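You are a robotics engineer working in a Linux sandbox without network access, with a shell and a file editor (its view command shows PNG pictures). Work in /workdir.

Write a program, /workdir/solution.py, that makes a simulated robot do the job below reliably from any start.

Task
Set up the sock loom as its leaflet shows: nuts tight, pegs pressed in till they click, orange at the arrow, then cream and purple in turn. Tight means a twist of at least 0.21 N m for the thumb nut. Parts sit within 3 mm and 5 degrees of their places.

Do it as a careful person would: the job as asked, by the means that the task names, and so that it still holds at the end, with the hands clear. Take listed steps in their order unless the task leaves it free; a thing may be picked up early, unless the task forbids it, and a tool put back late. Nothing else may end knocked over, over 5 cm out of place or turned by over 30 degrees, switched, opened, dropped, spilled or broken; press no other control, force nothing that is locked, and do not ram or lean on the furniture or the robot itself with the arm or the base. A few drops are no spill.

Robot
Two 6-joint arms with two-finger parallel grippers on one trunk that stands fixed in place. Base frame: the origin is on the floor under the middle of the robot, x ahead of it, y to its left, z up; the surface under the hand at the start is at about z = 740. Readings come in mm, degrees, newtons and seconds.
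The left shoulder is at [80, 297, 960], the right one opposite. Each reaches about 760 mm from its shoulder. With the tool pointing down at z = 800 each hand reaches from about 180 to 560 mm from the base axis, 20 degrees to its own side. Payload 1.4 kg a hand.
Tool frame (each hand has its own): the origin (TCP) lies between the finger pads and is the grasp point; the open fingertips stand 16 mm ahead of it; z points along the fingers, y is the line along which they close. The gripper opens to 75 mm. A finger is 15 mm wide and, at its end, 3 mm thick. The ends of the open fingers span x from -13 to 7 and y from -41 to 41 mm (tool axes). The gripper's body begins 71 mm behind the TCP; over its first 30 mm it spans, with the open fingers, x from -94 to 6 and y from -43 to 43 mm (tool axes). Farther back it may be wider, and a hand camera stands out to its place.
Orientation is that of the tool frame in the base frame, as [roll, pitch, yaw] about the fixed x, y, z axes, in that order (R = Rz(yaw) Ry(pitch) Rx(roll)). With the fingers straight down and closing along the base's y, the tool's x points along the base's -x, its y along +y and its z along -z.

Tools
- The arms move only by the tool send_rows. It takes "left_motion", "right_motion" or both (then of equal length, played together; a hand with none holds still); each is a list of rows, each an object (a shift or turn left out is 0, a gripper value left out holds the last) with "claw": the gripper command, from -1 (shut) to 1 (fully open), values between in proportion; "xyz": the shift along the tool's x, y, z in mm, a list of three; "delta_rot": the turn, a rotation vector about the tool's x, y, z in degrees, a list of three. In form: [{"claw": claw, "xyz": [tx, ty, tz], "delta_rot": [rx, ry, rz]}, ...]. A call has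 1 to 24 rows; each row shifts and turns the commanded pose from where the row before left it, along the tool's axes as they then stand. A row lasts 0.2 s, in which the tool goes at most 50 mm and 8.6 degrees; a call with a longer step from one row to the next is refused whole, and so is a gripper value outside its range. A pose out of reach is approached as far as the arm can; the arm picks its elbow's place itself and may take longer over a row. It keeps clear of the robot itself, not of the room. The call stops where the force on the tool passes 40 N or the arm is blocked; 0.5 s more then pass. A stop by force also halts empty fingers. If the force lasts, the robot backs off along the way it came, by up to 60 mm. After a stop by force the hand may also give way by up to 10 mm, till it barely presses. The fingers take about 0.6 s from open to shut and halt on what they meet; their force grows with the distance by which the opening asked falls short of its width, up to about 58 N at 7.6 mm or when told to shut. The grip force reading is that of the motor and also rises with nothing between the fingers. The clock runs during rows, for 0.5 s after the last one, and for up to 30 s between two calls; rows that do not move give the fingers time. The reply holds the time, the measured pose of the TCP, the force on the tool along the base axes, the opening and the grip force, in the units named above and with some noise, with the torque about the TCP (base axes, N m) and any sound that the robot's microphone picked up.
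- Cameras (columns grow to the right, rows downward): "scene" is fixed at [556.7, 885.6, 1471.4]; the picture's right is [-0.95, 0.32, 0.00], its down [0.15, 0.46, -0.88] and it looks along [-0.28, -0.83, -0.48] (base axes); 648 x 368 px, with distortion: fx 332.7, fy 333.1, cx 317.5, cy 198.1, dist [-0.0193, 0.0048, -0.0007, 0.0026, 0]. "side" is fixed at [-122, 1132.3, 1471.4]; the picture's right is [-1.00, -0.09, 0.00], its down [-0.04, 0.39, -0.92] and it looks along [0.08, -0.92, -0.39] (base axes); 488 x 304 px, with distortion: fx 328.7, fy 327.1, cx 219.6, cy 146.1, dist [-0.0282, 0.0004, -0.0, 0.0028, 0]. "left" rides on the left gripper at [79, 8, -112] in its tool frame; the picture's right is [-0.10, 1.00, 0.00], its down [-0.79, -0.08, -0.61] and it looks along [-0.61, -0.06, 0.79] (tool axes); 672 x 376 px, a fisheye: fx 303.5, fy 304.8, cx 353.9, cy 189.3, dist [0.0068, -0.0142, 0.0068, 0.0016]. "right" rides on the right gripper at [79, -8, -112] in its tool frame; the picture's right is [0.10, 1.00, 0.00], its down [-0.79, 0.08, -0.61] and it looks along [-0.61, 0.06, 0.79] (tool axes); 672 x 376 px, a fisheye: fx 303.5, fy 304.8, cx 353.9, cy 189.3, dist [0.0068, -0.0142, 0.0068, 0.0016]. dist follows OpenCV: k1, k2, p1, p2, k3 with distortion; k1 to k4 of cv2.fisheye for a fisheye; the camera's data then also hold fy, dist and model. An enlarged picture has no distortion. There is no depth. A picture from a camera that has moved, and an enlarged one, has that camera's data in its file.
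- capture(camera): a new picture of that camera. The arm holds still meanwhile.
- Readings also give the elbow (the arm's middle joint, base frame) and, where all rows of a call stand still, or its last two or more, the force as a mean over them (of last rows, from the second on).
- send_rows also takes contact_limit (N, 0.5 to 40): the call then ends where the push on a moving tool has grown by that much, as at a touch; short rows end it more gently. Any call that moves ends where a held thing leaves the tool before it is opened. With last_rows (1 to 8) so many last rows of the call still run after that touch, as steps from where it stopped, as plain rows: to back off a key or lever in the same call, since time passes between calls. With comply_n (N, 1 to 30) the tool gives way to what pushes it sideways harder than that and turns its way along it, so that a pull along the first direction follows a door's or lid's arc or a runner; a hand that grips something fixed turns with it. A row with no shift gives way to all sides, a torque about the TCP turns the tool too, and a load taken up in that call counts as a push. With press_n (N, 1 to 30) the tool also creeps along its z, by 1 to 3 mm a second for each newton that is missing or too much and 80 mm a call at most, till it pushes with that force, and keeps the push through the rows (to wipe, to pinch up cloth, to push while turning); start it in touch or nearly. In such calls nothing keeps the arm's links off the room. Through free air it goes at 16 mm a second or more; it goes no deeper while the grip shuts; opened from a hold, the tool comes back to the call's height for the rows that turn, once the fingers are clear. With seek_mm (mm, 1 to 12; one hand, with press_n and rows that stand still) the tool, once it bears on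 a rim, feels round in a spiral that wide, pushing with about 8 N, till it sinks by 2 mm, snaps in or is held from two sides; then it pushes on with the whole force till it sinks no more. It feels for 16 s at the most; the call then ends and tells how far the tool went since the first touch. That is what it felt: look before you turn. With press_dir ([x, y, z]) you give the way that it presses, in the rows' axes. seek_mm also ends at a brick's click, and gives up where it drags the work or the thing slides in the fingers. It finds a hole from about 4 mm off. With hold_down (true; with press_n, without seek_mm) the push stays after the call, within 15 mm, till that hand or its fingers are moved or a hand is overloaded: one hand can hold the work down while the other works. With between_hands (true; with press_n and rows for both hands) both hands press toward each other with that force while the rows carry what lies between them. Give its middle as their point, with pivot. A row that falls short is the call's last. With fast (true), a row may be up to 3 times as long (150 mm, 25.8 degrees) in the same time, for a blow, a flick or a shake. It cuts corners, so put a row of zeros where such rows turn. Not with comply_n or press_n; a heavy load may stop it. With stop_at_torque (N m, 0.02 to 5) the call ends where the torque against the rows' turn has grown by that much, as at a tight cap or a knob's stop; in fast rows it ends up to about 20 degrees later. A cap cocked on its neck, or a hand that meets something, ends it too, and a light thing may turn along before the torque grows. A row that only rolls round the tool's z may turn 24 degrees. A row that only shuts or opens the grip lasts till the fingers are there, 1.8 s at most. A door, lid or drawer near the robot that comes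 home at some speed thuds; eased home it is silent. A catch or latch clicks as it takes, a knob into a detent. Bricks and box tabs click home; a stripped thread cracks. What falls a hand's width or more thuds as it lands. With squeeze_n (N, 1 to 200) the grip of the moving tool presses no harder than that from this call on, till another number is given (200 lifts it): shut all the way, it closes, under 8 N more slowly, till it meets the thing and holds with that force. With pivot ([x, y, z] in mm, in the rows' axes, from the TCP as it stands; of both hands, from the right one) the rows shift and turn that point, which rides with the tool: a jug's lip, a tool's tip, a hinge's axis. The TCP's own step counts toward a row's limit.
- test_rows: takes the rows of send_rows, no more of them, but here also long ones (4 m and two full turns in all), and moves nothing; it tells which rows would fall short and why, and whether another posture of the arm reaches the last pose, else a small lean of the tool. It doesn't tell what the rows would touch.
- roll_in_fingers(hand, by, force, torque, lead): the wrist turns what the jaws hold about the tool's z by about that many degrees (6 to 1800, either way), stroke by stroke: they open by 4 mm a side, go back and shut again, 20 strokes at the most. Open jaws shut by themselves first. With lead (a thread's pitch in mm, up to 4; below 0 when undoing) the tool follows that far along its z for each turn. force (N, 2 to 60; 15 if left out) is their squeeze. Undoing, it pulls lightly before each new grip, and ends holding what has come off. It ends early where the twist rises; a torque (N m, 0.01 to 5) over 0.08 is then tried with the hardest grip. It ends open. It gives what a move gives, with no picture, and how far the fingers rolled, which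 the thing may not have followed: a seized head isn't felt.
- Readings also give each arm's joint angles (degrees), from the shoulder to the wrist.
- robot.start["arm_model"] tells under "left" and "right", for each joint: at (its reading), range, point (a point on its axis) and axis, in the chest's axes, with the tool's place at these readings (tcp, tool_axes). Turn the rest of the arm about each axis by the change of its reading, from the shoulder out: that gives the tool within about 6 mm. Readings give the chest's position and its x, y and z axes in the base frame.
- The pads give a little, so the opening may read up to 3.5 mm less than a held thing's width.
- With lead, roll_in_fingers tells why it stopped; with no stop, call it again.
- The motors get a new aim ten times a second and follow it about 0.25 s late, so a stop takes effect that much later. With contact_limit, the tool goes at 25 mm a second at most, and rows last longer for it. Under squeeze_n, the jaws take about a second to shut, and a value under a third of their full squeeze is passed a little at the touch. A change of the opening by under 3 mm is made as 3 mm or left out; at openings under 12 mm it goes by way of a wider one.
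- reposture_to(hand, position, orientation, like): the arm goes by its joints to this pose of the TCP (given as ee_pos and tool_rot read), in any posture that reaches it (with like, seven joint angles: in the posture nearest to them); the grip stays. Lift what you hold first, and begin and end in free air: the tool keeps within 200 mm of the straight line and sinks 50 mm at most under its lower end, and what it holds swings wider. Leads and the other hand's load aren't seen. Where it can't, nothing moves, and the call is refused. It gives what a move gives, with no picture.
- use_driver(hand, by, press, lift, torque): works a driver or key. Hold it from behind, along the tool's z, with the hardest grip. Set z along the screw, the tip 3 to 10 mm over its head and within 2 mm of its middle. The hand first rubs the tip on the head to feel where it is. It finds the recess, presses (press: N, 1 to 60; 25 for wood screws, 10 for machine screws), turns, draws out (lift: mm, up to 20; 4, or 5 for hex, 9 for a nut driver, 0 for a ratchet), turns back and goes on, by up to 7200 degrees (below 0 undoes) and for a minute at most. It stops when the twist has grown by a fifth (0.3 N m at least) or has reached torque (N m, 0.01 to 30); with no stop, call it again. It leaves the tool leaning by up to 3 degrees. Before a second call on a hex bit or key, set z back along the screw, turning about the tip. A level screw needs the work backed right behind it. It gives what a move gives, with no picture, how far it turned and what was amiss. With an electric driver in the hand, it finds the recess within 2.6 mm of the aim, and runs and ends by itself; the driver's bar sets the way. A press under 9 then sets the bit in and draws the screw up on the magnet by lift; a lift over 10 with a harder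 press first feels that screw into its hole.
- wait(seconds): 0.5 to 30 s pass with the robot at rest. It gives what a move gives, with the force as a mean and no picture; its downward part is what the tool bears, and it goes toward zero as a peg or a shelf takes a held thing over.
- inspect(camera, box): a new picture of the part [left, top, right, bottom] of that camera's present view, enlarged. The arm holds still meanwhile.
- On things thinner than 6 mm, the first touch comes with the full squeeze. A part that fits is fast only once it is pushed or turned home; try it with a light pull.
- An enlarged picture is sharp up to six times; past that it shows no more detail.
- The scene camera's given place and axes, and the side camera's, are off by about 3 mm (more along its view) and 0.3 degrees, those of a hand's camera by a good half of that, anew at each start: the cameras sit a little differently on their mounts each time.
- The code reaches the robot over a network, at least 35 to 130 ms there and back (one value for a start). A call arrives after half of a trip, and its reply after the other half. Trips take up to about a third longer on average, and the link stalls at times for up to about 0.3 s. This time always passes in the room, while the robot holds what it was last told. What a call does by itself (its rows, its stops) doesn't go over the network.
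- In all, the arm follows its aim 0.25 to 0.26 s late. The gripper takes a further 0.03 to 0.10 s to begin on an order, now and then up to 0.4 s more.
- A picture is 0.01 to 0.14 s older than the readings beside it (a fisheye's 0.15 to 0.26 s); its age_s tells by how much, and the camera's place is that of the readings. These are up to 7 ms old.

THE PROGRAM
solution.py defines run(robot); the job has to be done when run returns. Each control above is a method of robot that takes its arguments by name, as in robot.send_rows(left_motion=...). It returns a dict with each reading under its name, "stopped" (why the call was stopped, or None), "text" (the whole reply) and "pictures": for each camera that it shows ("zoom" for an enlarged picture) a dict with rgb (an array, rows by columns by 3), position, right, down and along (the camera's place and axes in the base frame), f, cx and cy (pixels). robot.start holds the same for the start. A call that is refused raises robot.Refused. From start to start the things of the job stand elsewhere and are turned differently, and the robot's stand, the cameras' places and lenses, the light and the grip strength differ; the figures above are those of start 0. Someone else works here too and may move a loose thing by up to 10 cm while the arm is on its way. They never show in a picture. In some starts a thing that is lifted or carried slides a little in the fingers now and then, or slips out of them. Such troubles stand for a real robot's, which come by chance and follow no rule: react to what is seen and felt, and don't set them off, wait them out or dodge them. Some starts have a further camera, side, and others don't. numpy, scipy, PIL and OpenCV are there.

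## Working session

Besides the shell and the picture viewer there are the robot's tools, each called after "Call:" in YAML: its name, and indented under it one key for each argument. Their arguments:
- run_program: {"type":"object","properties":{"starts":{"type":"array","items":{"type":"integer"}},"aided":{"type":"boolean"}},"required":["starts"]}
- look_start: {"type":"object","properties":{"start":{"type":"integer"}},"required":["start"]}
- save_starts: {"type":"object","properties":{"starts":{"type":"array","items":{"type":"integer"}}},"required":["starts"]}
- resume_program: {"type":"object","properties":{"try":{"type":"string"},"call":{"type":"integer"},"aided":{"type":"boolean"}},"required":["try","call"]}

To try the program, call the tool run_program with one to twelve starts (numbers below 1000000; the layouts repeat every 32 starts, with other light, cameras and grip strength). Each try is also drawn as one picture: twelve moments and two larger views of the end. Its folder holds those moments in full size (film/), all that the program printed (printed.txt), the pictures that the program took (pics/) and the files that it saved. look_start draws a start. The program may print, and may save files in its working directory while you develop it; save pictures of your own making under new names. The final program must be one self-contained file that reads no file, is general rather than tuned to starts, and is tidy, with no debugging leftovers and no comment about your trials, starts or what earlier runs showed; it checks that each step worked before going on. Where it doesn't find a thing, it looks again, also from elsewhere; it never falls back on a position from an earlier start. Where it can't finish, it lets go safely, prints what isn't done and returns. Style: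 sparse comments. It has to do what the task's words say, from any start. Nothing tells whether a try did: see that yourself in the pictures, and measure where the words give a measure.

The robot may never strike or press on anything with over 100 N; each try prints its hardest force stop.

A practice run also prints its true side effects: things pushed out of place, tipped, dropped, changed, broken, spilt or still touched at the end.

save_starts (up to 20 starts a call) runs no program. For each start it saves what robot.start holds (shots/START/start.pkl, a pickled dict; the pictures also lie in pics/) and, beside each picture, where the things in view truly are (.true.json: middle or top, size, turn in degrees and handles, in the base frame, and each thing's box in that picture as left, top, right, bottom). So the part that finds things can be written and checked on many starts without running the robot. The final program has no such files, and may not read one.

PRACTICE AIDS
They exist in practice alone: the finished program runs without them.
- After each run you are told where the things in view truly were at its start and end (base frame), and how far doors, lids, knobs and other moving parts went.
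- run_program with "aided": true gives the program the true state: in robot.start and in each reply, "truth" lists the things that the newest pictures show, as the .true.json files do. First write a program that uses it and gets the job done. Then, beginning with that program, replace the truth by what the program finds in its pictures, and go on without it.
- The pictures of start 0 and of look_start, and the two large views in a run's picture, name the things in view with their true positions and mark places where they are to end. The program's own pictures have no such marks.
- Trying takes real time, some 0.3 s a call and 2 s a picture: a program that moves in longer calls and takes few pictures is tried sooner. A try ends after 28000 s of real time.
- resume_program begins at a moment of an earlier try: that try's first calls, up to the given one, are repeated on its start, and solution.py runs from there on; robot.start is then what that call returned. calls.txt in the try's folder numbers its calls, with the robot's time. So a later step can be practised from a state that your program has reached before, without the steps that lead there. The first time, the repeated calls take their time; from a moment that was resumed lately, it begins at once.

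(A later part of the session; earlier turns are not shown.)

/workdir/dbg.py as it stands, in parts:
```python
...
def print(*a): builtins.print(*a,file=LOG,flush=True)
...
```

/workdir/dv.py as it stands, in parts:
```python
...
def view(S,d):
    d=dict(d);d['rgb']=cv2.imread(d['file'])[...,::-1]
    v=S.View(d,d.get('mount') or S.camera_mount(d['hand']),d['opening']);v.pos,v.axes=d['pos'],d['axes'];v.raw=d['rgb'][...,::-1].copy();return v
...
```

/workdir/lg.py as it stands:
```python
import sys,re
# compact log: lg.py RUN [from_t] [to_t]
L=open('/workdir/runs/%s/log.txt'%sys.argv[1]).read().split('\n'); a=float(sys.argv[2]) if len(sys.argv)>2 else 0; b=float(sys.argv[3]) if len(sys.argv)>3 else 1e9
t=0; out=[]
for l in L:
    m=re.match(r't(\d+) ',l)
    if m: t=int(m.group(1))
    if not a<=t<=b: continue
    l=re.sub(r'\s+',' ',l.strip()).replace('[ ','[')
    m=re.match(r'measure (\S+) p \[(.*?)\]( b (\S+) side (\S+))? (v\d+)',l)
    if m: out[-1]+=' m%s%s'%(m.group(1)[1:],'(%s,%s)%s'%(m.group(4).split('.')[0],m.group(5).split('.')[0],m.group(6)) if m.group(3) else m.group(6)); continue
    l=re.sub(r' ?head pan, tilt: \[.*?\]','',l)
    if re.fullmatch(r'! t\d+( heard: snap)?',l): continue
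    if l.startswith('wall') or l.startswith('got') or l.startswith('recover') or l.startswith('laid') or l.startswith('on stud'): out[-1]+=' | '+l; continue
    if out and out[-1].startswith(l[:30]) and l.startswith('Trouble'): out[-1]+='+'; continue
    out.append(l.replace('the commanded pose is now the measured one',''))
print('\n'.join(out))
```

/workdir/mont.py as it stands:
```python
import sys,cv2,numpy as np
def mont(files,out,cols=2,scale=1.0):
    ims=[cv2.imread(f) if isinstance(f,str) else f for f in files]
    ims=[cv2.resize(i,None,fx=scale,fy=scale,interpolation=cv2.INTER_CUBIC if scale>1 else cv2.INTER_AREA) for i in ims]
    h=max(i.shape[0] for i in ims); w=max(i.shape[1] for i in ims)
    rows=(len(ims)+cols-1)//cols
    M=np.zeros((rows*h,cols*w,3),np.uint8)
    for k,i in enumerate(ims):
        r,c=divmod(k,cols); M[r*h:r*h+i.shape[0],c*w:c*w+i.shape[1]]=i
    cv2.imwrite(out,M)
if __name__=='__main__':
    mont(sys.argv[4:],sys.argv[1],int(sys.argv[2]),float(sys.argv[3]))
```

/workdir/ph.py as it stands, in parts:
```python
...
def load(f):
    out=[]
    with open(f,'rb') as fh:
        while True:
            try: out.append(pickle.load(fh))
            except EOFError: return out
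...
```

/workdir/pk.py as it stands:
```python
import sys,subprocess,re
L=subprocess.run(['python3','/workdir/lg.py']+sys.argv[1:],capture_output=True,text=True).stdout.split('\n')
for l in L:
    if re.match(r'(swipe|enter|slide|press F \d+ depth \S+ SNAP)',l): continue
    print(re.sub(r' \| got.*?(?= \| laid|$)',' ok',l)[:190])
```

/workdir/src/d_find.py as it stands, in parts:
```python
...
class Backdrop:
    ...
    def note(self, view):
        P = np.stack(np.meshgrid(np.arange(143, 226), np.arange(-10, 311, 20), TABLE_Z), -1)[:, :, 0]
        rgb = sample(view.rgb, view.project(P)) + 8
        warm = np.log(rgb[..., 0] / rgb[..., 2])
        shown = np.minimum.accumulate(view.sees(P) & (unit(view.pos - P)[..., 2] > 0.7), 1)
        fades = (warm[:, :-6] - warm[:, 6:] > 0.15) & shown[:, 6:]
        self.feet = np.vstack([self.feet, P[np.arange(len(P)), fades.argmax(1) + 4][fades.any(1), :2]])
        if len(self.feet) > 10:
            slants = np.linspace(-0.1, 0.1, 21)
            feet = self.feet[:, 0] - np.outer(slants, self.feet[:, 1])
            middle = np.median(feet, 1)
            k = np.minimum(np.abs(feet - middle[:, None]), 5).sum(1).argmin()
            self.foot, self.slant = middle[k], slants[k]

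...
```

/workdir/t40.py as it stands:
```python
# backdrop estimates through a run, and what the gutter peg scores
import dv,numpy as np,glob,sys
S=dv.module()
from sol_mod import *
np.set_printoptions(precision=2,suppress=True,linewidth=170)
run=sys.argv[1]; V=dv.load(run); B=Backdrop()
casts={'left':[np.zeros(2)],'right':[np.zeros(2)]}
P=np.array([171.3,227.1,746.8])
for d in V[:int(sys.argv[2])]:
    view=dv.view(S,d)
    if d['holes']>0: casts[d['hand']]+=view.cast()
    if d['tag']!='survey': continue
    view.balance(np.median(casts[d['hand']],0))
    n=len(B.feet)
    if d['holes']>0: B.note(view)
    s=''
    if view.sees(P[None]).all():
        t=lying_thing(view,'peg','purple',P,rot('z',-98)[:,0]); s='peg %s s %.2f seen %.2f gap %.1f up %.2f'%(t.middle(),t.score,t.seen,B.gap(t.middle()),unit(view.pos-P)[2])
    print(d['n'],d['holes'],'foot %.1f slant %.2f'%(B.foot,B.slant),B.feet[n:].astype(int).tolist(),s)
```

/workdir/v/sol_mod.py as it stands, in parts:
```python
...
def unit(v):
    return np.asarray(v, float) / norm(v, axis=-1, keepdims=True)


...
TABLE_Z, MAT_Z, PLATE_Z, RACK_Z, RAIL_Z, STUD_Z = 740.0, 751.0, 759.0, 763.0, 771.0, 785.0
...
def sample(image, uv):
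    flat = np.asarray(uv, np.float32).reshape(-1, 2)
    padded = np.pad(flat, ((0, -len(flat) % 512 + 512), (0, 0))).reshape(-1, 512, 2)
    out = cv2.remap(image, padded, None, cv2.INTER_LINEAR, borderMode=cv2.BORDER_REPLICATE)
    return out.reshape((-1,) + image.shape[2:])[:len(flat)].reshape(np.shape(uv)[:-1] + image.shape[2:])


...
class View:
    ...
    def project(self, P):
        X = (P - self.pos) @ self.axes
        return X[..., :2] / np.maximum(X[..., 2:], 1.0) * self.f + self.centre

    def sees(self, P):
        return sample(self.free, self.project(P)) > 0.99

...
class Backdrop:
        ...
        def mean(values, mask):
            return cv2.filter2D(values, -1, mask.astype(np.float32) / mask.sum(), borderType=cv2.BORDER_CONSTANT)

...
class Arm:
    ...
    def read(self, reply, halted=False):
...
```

View /workdir/v/a.png

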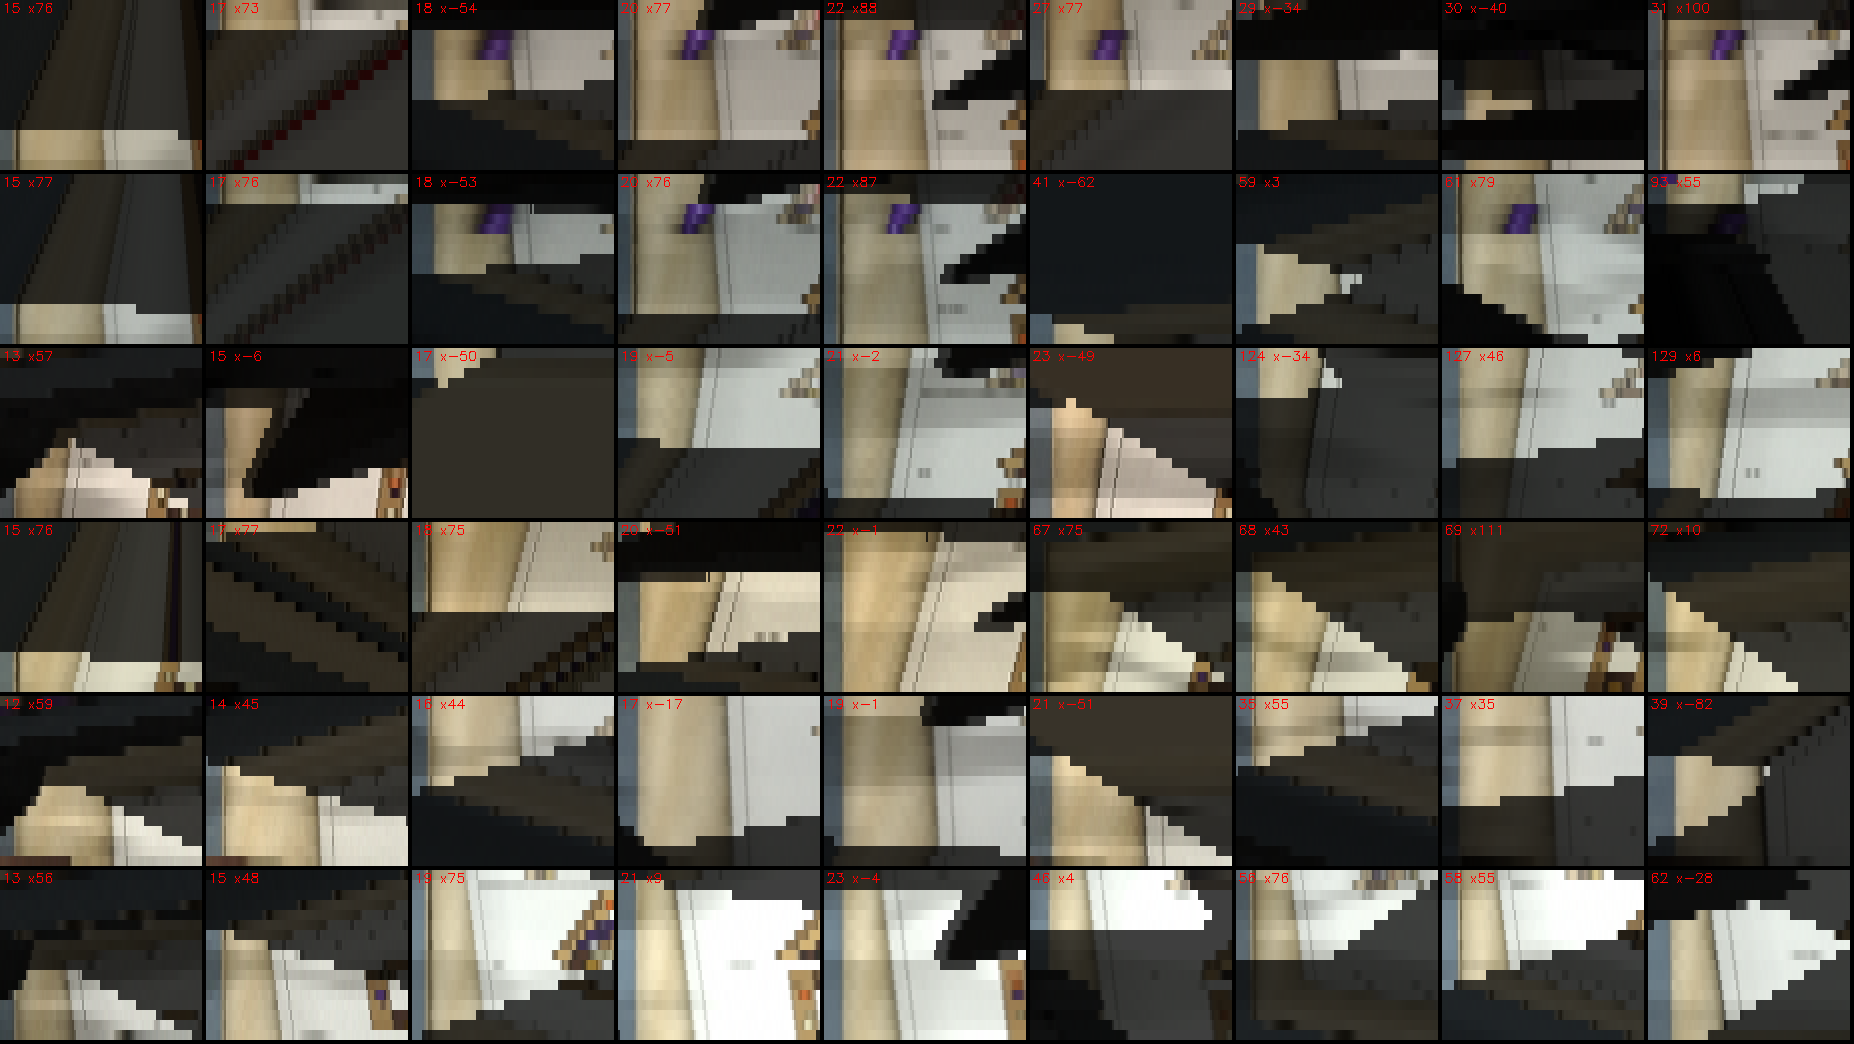

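```bash
cd /workdir && cat > t43.py <<'E'
import pickle,numpy as np,cv2
from numpy.lib.stride_tricks import sliding_window_view as win
D=pickle.load(open('v/strips.pkl','rb'))
X,Y=np.meshgrid(np.arange(135,236),np.arange(-10,311,20))
def fitline(F):
    slants=np.linspace(-.1,.1,21); feet=F[:,0]-np.outer(slants,F[:,1]); m=np.median(feet,1)
    k=np.minimum(np.abs(feet-m[:,None]),5).sum(1).argmin(); return m[k]+150*slants[k],slants[k],(np.abs(feet[k]-m[k])<3).mean(),len(F)
def old(warm,ok):
    warm=warm[:,8:91]; shown=np.minimum.accumulate(ok[:,8:91],1); f=(warm[:,:-6]-warm[:,6:]>.15)&shown[:,6:]
    r=f.any(1); return np.c_[143+f.argmax(1)+4,Y[:,0]][r]
def new(warm,ok,th=.1):
    warm=warm[:,5:96]; shown=np.minimum.accumulate(ok[:,5:96],1); W=win(warm,17,1)
    f=(W[...,:6].min(2)-W[...,11:].max(2)>th)&shown[:,16:]
    r=f.any(1); return np.c_[140+f.argmax(1)+10,Y[:,0]][r]
rows=[]
for run,L in D.items():
    s=int(run.split('start')[1]); out=''
    for fn in (old,new):
        for lim in (24,1000):
            F=np.zeros((0,2))
            for n,tag,pos,raw,rgb,ok in L:
                if n>lim: break
                rgb=rgb.astype(float)+8; F=np.vstack([F,fn(np.log(rgb[...,0]/rgb[...,2]),ok)])
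            out+=' | %.1f %5.2f %.2f %3d'%fitline(F) if len(F)>10 else ' | none %d'%len(F)
    rows.append((s%32,run,out))
for r in sorted(rows): print(r[0],r[1][:3],r[1][9:].ljust(4),r[2])
E
python3 t43.py
```

```text
0 034 64    | 182.6 -0.04 0.94  32 | 183.0 -0.04 0.96  51 | 183.0 -0.05 1.00  31 | 183.8 -0.04 1.00  49
1 032 33    | 147.0  0.00 0.61  31 | 197.0  0.00 0.61  51 | 197.4 -0.01 1.00  25 | 198.0  0.00 1.00  43
2 032 34    | 170.8  0.02 0.93  40 | 170.8  0.02 0.93  40 | 171.6  0.02 1.00  38 | 171.6  0.02 1.00  38
3 032 35    | 170.6  0.03 1.00  40 | 170.6  0.03 1.00  48 | 171.1  0.04 1.00  38 | 171.2  0.03 1.00  45
3 034 67    | 170.3  0.04 1.00  44 | 170.4  0.04 0.96 200 | 171.0  0.04 1.00  42 | 171.0  0.04 0.98 185
3 039 99    | 170.8  0.03 1.00  39 | 171.2  0.03 0.99  95 | 171.2  0.04 1.00  38 | 172.0  0.03 0.99  92
4 032 36    | 183.0  0.06 1.00  41 | 183.0  0.05 1.00  83 | 183.0  0.05 1.00  40 | 183.6  0.06 1.00  80
5 032 37    | 177.2  0.06 1.00  40 | 177.4  0.06 0.95  83 | 177.6  0.06 1.00  38 | 177.6  0.06 0.99  73
5 034 133   | 177.2  0.06 1.00  39 | 177.6  0.06 1.00 128 | 177.8  0.06 1.00  38 | 178.2  0.06 1.00 125
6 032 38    | 182.0 -0.02 0.54  41 | 182.4 -0.02 0.57 102 | 183.4 -0.02 0.78  40 | 183.4 -0.02 0.79 100
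6 034 134   | 182.2 -0.02 0.74  38 | 182.4 -0.02 0.75  55 | 182.9 -0.02 0.76  38 | 183.0 -0.02 0.75  53
6 039 166   | 147.0  0.00 0.63  38 | 158.9  0.09 0.28 146 | 182.8 -0.02 0.76  37 | 183.0 -0.02 0.77 142
7 032 39    | 176.6  0.01 0.86  42 | 176.6  0.01 0.86  42 | 177.4  0.01 1.00  41 | 177.4  0.01 1.00  41
7 034 103   | 177.4  0.01 0.93  41 | 177.4  0.01 0.93  41 | 177.8  0.01 1.00  41 | 177.8  0.01 1.00  41
8 032 40    | 166.2 -0.03 1.00  58 | 166.2 -0.03 1.00 111 | 166.8 -0.03 1.00  58 | 166.9 -0.03 1.00 108
8 034 72    | 166.0 -0.03 1.00  52 | 165.8 -0.03 0.82 148 | 166.6 -0.03 1.00  51 | 166.8 -0.03 1.00 142
9 032 41    | 171.4  0.01 1.00  38 | 171.4  0.01 0.92 177 | 172.2  0.01 1.00  37 | 172.2  0.01 0.93 167
9 034 137   | 171.4  0.01 1.00  34 | 171.8  0.01 0.92 145 | 172.2  0.01 1.00  33 | 172.4  0.01 0.91 138
9 039 233   | 171.6  0.01 1.00  34 | 171.2  0.01 1.00 102 | 172.2  0.01 1.00  33 | 171.8  0.01 1.00  97
9 039 265   | 171.4  0.01 1.00  33 | 171.0  0.01 1.00  73 | 172.2  0.01 1.00  33 | 171.8  0.02 1.00  69
9 039 297   | 171.4  0.01 1.00  38 | 171.2  0.01 0.97 106 | 172.2  0.01 1.00  37 | 171.8  0.02 0.97 100
10 032 42    | 183.2  0.04 1.00  44 | 183.0  0.03 0.60 182 | 183.8  0.04 1.00  41 | 184.4  0.03 1.00 168
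10 034 74    | 183.4  0.04 1.00  47 | 183.6  0.04 0.98  81 | 184.0  0.04 1.00  47 | 183.8  0.04 1.00  79
11 034 43    | 180.9 -0.04 0.74  42 | 181.0 -0.04 0.68  78 | 182.0 -0.05 0.81  42 | 182.0 -0.04 0.88  74
12 034 44    | 169.6 -0.02 0.63  35 | 170.2 -0.02 0.64  73 | 171.0 -0.02 1.00  35 | 171.2 -0.02 0.99  71
13 032 45    | 183.8  0.07 0.69  42 | 183.8  0.07 0.71  72 | 184.4  0.07 1.00  42 | 184.5  0.07 1.00  70
14 034 46    | 182.0  0.09 1.00  43 | 182.0  0.09 1.00  49 | 182.6  0.09 1.00  42 | 182.6  0.09 1.00  47
15 032 47    | 147.0  0.00 0.56  27 | 181.0 -0.09 0.64 109 | 181.0 -0.08 0.96  25 | 181.6 -0.08 0.98  99
15 034 111   | 147.0  0.00 0.78  37 | 147.0  0.00 0.60  77 | 180.8 -0.08 1.00  35 | 181.0 -0.08 1.00  66
16 036 16    | 181.8  0.07 0.79  38 | 181.4  0.07 0.69  62 | 182.2  0.07 1.00  38 | 182.2  0.06 1.00  61
16 039 48    | 181.8  0.07 0.69  36 | 181.2  0.07 0.83 148 | 182.6  0.06 1.00  34 | 182.0  0.07 1.00 127
17 036 17    | 177.8 -0.09 1.00  43 | 177.8 -0.09 0.94  79 | 178.4 -0.09 1.00  41 | 178.5 -0.09 1.00  74
18 036 18    | 170.0  0.05 1.00  42 | 171.0  0.05 1.00  88 | 171.0  0.05 1.00  42 | 171.0  0.05 1.00  86
19 036 19    | 193.1  0.02 1.00  32 | 193.1  0.02 1.00  32 | 193.8  0.02 1.00  32 | 193.8  0.02 1.00  32
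19 039 19    | 193.2  0.02 1.00  34 | 193.2  0.02 1.00  34 | 194.0  0.02 1.00  32 | 194.0  0.02 1.00  32
19 039 51    | 192.6  0.02 0.80  45 | 192.6  0.02 0.80  45 | 193.4  0.02 1.00  40 | 193.4  0.02 1.00  40
20 036 20    | 190.2 -0.02 0.97  37 | 190.2 -0.02 0.97  39 | 190.8 -0.02 1.00  35 | 190.8 -0.02 1.00  36
21 036 21    | 171.4 -0.01 1.00  40 | 171.0  0.00 0.98  64 | 172.0  0.00 1.00  40 | 172.0  0.00 1.00  63
22 036 22    | 186.0  0.06 1.00  45 | 186.2  0.06 1.00  53 | 186.6  0.06 1.00  44 | 186.6  0.06 1.00  51
23 036 23    | 173.0 -0.01 0.72  39 | 173.3 -0.01 0.74  42 | 173.8 -0.01 1.00  38 | 174.0 -0.01 1.00  41
23 039 23    | 173.0 -0.02 0.79  39 | 173.0 -0.02 0.79  39 | 173.8 -0.01 1.00  38 | 173.8 -0.01 1.00  38
24 036 24    | 189.0 -0.01 0.98  50 | 189.0 -0.01 0.96 159 | 189.6 -0.01 0.98  47 | 189.6 -0.01 0.97 150
24 039 56    | 188.4 -0.01 0.90  59 | 188.4 -0.01 0.90  59 | 189.4 -0.01 0.98  55 | 189.4 -0.01 0.98  55
25 036 25    | 173.4  0.06 0.86  37 | 173.4  0.06 0.86  37 | 174.0  0.06 1.00  34 | 174.0  0.06 1.00  34
25 039 25    | 173.4  0.06 0.86  37 | 173.0  0.05 0.86  57 | 174.2  0.06 1.00  33 | 174.0  0.05 1.00  52
25 039 57    | 147.0  0.00 0.73  37 | 147.0  0.00 0.59 107 | 174.2  0.06 1.00  33 | 174.1  0.06 0.99  96
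26 036 26    | 189.0  0.00 0.85  33 | 189.0  0.00 0.78  37 | 190.0  0.00 1.00  31 | 190.0  0.00 1.00  35
27 036 27    | 185.0  0.00 1.00  44 | 185.0  0.00 1.00  64 | 186.0  0.00 1.00  41 | 185.0  0.00 0.98  59
```

```bash
cd /workdir && python3 - <<'E'
p='src/d_find.py'; s=open(p).read()
a=s.index("        P = np.stack(np.meshgrid(np.arange(143, 226)"); b=s.index("        if len(self.feet) > 10:")
s=s[:a]+"""        P = np.stack(np.meshgrid(np.arange(140, 231), np.arange(-10, 311, 20), TABLE_Z), -1)[:, :, 0]
        rgb = sample(view.rgb, view.project(P)) + 8
        warm = np.lib.stride_tricks.sliding_window_view(np.log(rgb[..., 0] / rgb[..., 2]), 17, 1)
        shown = np.minimum.accumulate(view.sees(P) & (unit(view.pos - P)[..., 2] > 0.7), 1)
        fades = (warm[..., :6].min(2) - warm[..., -6:].max(2) > 0.1) & shown[:, 16:]
        self.feet = np.vstack([self.feet, P[np.arange(len(P)), fades.argmax(1) + 9][fades.any(1), :2]])
"""+s[b:]
open(p,'w').write(s)
E
python3 t40.py 039_start166 24 | cut -c1-40,150-; python3 pk.py 039_start99 | cut -c1-260 | tail -42
```

```text
8 3 foot 155.0 slant 0.00 [] 
9 6 foot 155.0 slant 0.00 [] 
10 5 foot 155.0 slant 0.00 [] 
11 6 foot 155.0 slant 0.00 [] 
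12 6 foot 155.0 slant 0.00 [] 
13 9 foot 155.0 slant 0.00 [] 
14 14 foot 155.0 slant 0.00 [] 
15 14 foot 155.0 slant 0.00 [[185, -10],
16 0 foot 155.0 slant 0.00 [] 
17 4 foot 155.0 slant 0.00 [[179, 270], 
18 6 foot 185.0 slant -0.02 [[184, 150],10.8 up 0.81
19 10 foot 185.0 slant -0.02 [] 
20 6 foot 184.8 slant -0.02 [[184, 50], 7, 250]] peg [171.13 227.84 746.94] s 0.70 seen 0.96 gap 11.1 up 0.95
21 12 foot 184.8 slant -0.02 [] 
22 9 foot 184.8 slant -0.02 [[185, -10], 210], [165, 230], [166, 250]] peg [171.16 227.84 747.24] s 0.75 seen 1.00 gap 11.2 up 0.91
23 5 foot 184.8 slant -0.02 [] 
rails [(759.3, 759.6)] | on stud yaw -91 lean 14 side 6 t228
t228 PICK right brown [-211.3 310.2 752.6] h-87 e2 s0.97 yaw 94 lean 40 side -19 open 60 w 43 cost 5.5 d0.7 v30 ok
rails [(759.0, 759.4)] | on stud yaw 91 lean 39 side -2 t283
t283 PICK right brass [-92.7 50.9 759.4] h0 e-8 s0.94 yaw -59 lean 17 side -7 open 45 w 27 cost 0.2 d0.7 v34 ok
t338 tighten [0. -173. 785.]
tight right yaw 48 lean 5 side -1 45 [0.1, 0.11, 0.09, 0.1, 0.08, 0.1, 0.13, 0.11, 0.29, 0.38, 0.3, 0.2, 0.27, 0.48]
t606 PICK right brass [-94. -43.9 759.1] h-0 e-0 s0.83 yaw 30 lean 30 side 0 open 45 w 27 cost 1.3 d0.7 v39 ok
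t647 tighten [0. 173. 785.]
tight right yaw 84 lean 30 side -0 50 [0.11, 0.11, 0.1, 0.1, 0.09, 0.13, 0.05, 0.12, 0.08, 0.1, 0.19, 0.35, 0.39, 0.51]
t969 CARRY left orange [-13.7 404.4 751.7] h137 e17 s0.90 yaw -49 lean 39 side -17 open 38 w 10 cost 4.7 d0.7 v44 ok | laid yaw -80 lean 19 side -0 [-154.1 145.4 804.4]
confirm orange [-163.9 137.8 758.5] h102 e-1 s0.66 True t1025
t1025 PICK right orange [-164.1 137.8 757.7] h102 e-1 s0.81 yaw -78 lean -11 side -0 open 27 w 13 cost 7.1 d0.7 head v48 ok
t1106 PICK right purple STAND [-145. 275. 779.] h-180 e90 s0.83 yaw 45 lean 20 side 0 open 23 w 13 cost 1.6 d0.7 head v54 ok
t1186 PICK right purple STAND [-77. 275. 779.] h-180 e90 s0.86 yaw 45 lean 30 side 0 open 23 w 13 cost 4.0 d0.7 head v64 ok
t1266 CARRY left purple [-86. 417.2 752.7] h-114 e-19 s0.82 yaw 66 lean -9 side -0 open 27 w 13 cost 0.3 d0.7 head v76 ok | laid yaw -60 lean 15 side 0 [-140.7 147.4 803.1]
t1316 PICK right purple [-148.6 161.1 758. ] h122 e-1 s0.84 yaw -58 lean -11 side -0 open 27 w 13 cost 6.7 d0.7 head v79 ok
t1426 CARRY left purple [-58.2 241. 758.2] h164 e-2 s0.89 yaw -16 lean 23 side -0 open 20 w 13 cost 1.6 d0.7 head v91 ok | laid yaw -60 lean 25 side -0 [-143. 150.2 803.4]
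t1472 PICK right purple [-151.6 163.9 757.9] h121 e-1 s0.84 yaw -59 lean -11 side -0 open 27 w 13 cost 7.8 d0.7 head v94 ok
t1568 CARRY left purple [72.2 213.8 757.9] h-97 e-1 s0.72 yaw -7 lean 50 side -1 open 67 w 51 cost 4.1 d0.7 v104 ok | laid yaw 40 lean 20 side 0 [-149.8 186.5 801. ]
t1616 PICK right purple [-151. 189. 758.] h-52 e-1 s0.59 yaw 128 lean -6 side -0 open 27 w 13 cost 8.1 d0.7 head v107 ok
t1699 CARRY left purple [93.4 356.2 758. ] h155 e-1 s0.57 yaw -25 lean 49 side -0 open 19 w 10 cost 3.3 d0.7 v113 ok | laid yaw -80 lean 50 side 0 [-149.1 8.5 799.6]
confirm purple [-151.3 0.1 759.1] h100 e0 s0.57 True t1756
t1756 PICK right purple [-148.5 1.2 757.8] h99 e-1 s0.85 yaw -81 lean -11 side -0 open 27 w 13 cost 8.7 d0.7 head v117 ok
t1877 survey {'brown': 0, 'brass': 0, 'orange': 0, 'purple': 1, 'cream': 8, None: 0} v132
t1877 CARRY left purple [35.1 380.6 757.9] h95 e-1 s0.84 yaw -3 lean 30 side 1 open 67 w 51 cost 1.4 d0.7 v132 ok | laid yaw 21 lean 20 side 0 [-151.1 188.1 804.2]
t1926 PICK right purple [-149.2 190.1 757.8] h117 e-1 s0.60 yaw -63 lean -11 side -0 open 27 w 13 cost 9.0 d0.7 head v135 ok
! t1965 stopped in row 2 (right hand): the held thing left the tool; 
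! t1966 heard: thud, thud
Trouble: stopped in row 2 (right hand): the held thing left the tool;  | recover t1966 [-41.2 166. 818.5] w 0.0 v137
t2030 survey {'brown': 0, 'brass': 0, 'orange': 0, 'purple': 0, 'cream': 8, None: 0} v150
t2073 survey {'brown': 0, 'brass': 0, 'orange': 0, 'purple': 0, 'cream': 8, None: 0} v159
t2112 survey {'brown': 0, 'brass': 0, 'orange': 0, 'purple': 0, 'cream': 8, None: 0} v169
t2152 survey {'brown': 0, 'brass': 0, 'orange': 0, 'purple': 0, 'cream': 8, None: 0} v179
t2191 survey {'brown': 0, 'brass': 0, 'orange': 0, 'purple': 0, 'cream': 8, None: 0} v187
t2235 survey {'brown': 0, 'brass': 0, 'orange': 0, 'purple': 0, 'cream': 8, None: 0} v196
t2277 survey {'brown': 0, 'brass': 0, 'orange': 0, 'purple': 0, 'cream': 8, None: 0} v205
t2322 survey {'brown': 0, 'brass': 0, 'orange': 0, 'purple': 0, 'cream': 8, None: 0} v214
t2358 survey {'brown': 0, 'brass': 0, 'orange': 0, 'purple': 0, 'cream': 8, None: 0} v222
Not done: 1 x purple peg not fitted; 8 x cream peg not fitted
END t2364 open {'brown': 0, 'brass': 0, 'orange': 0, 'purple': 1, 'cream': 8} tight 2 fails 1 cpu 263 MB 289
```

```bash
cd /workdir && python3 lg.py 039_start99 1870 2000 | cut -c1-300; grep -n -E "^(1[0-9]{3}) " runs/039_start99/calls.txt | awk '$0 ~ /19[3-6][0-9]\./' | cut -c1-200 | head -40; tail -3 runs/039_start99/calls.txt | cut -c1-200; python3 dv.py 039_start99 3 0.62 133t 134t 135t 136t 137t 138t
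```

```text
t1877 survey {'brown': 0, 'brass': 0, 'orange': 0, 'purple': 1, 'cream': 8, None: 0} v132
t1877 CARRY left purple [35.1 380.6 757.9] h95 e-1 s0.84 yaw -3 lean 30 side 1 open 67 w 51 cost 1.4 d0.7 v132 | got w 51.2 p [0.3 -20. 11.3] b -122.0 side 90.0 | laid yaw 21 lean 20 side 0 [-151.1 188.1 804.2]
t1926 PICK right purple [-149.2 190.1 757.8] h117 e-1 s0.60 yaw -63 lean -11 side -0 open 27 w 13 cost 9.0 d0.7 head v135 | got w 13.2 p [-0.1 -0.9 11.9] b 80.0 side -0.0
swipe to 30.0 from 80 | wall [-36.9 125.7 815.5] yaw 90 lean 45 side 0 gain -50 n 12
! t1965 stopped in row 2 (right hand): the held thing left the tool; 
! t1966 heard: thud, thud
Trouble: stopped in row 2 (right hand): the held thing left the tool;  | recover t1966 [-41.2 166. 818.5] w 0.0 v137
1043:1043 1931.2 s send_rows
1044:1044 1932.0 s reposture_to
1045:1045 1933.2 s send_rows
1046:1046 1937.2 s send_rows
1047:1047 1937.3 s inspect
1048:1048 1940.4 s send_rows
1049:1049 1941.6 s send_rows
1050:1050 1942.8 s send_rows
1051:1051 1944.0 s send_rows
1052:1052 1946.6 s send_rows
1053:1053 1947.8 s send_rows
1054:1054 1949.0 s send_rows
1055:1055 1950.3 s send_rows
1056:1056 1952.3 s send_rows
1057:1057 1954.9 s send_rows
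1058:1058 1956.7 s send_rows
1059:1059 1962.7 s send_rows
1060:1060 1963.7 s send_rows
1061:1061 1963.8 s inspect
1062:1062 1965.4 s send_rows
1063:1063 1966.2 s reposture_to
1064:1064 1967.0 s reposture_to
1065:1065 1968.2 s send_rows
1248 2357.9 s send_rows
1249 2358.0 s inspect
1250 2364.5 s send_rows
```

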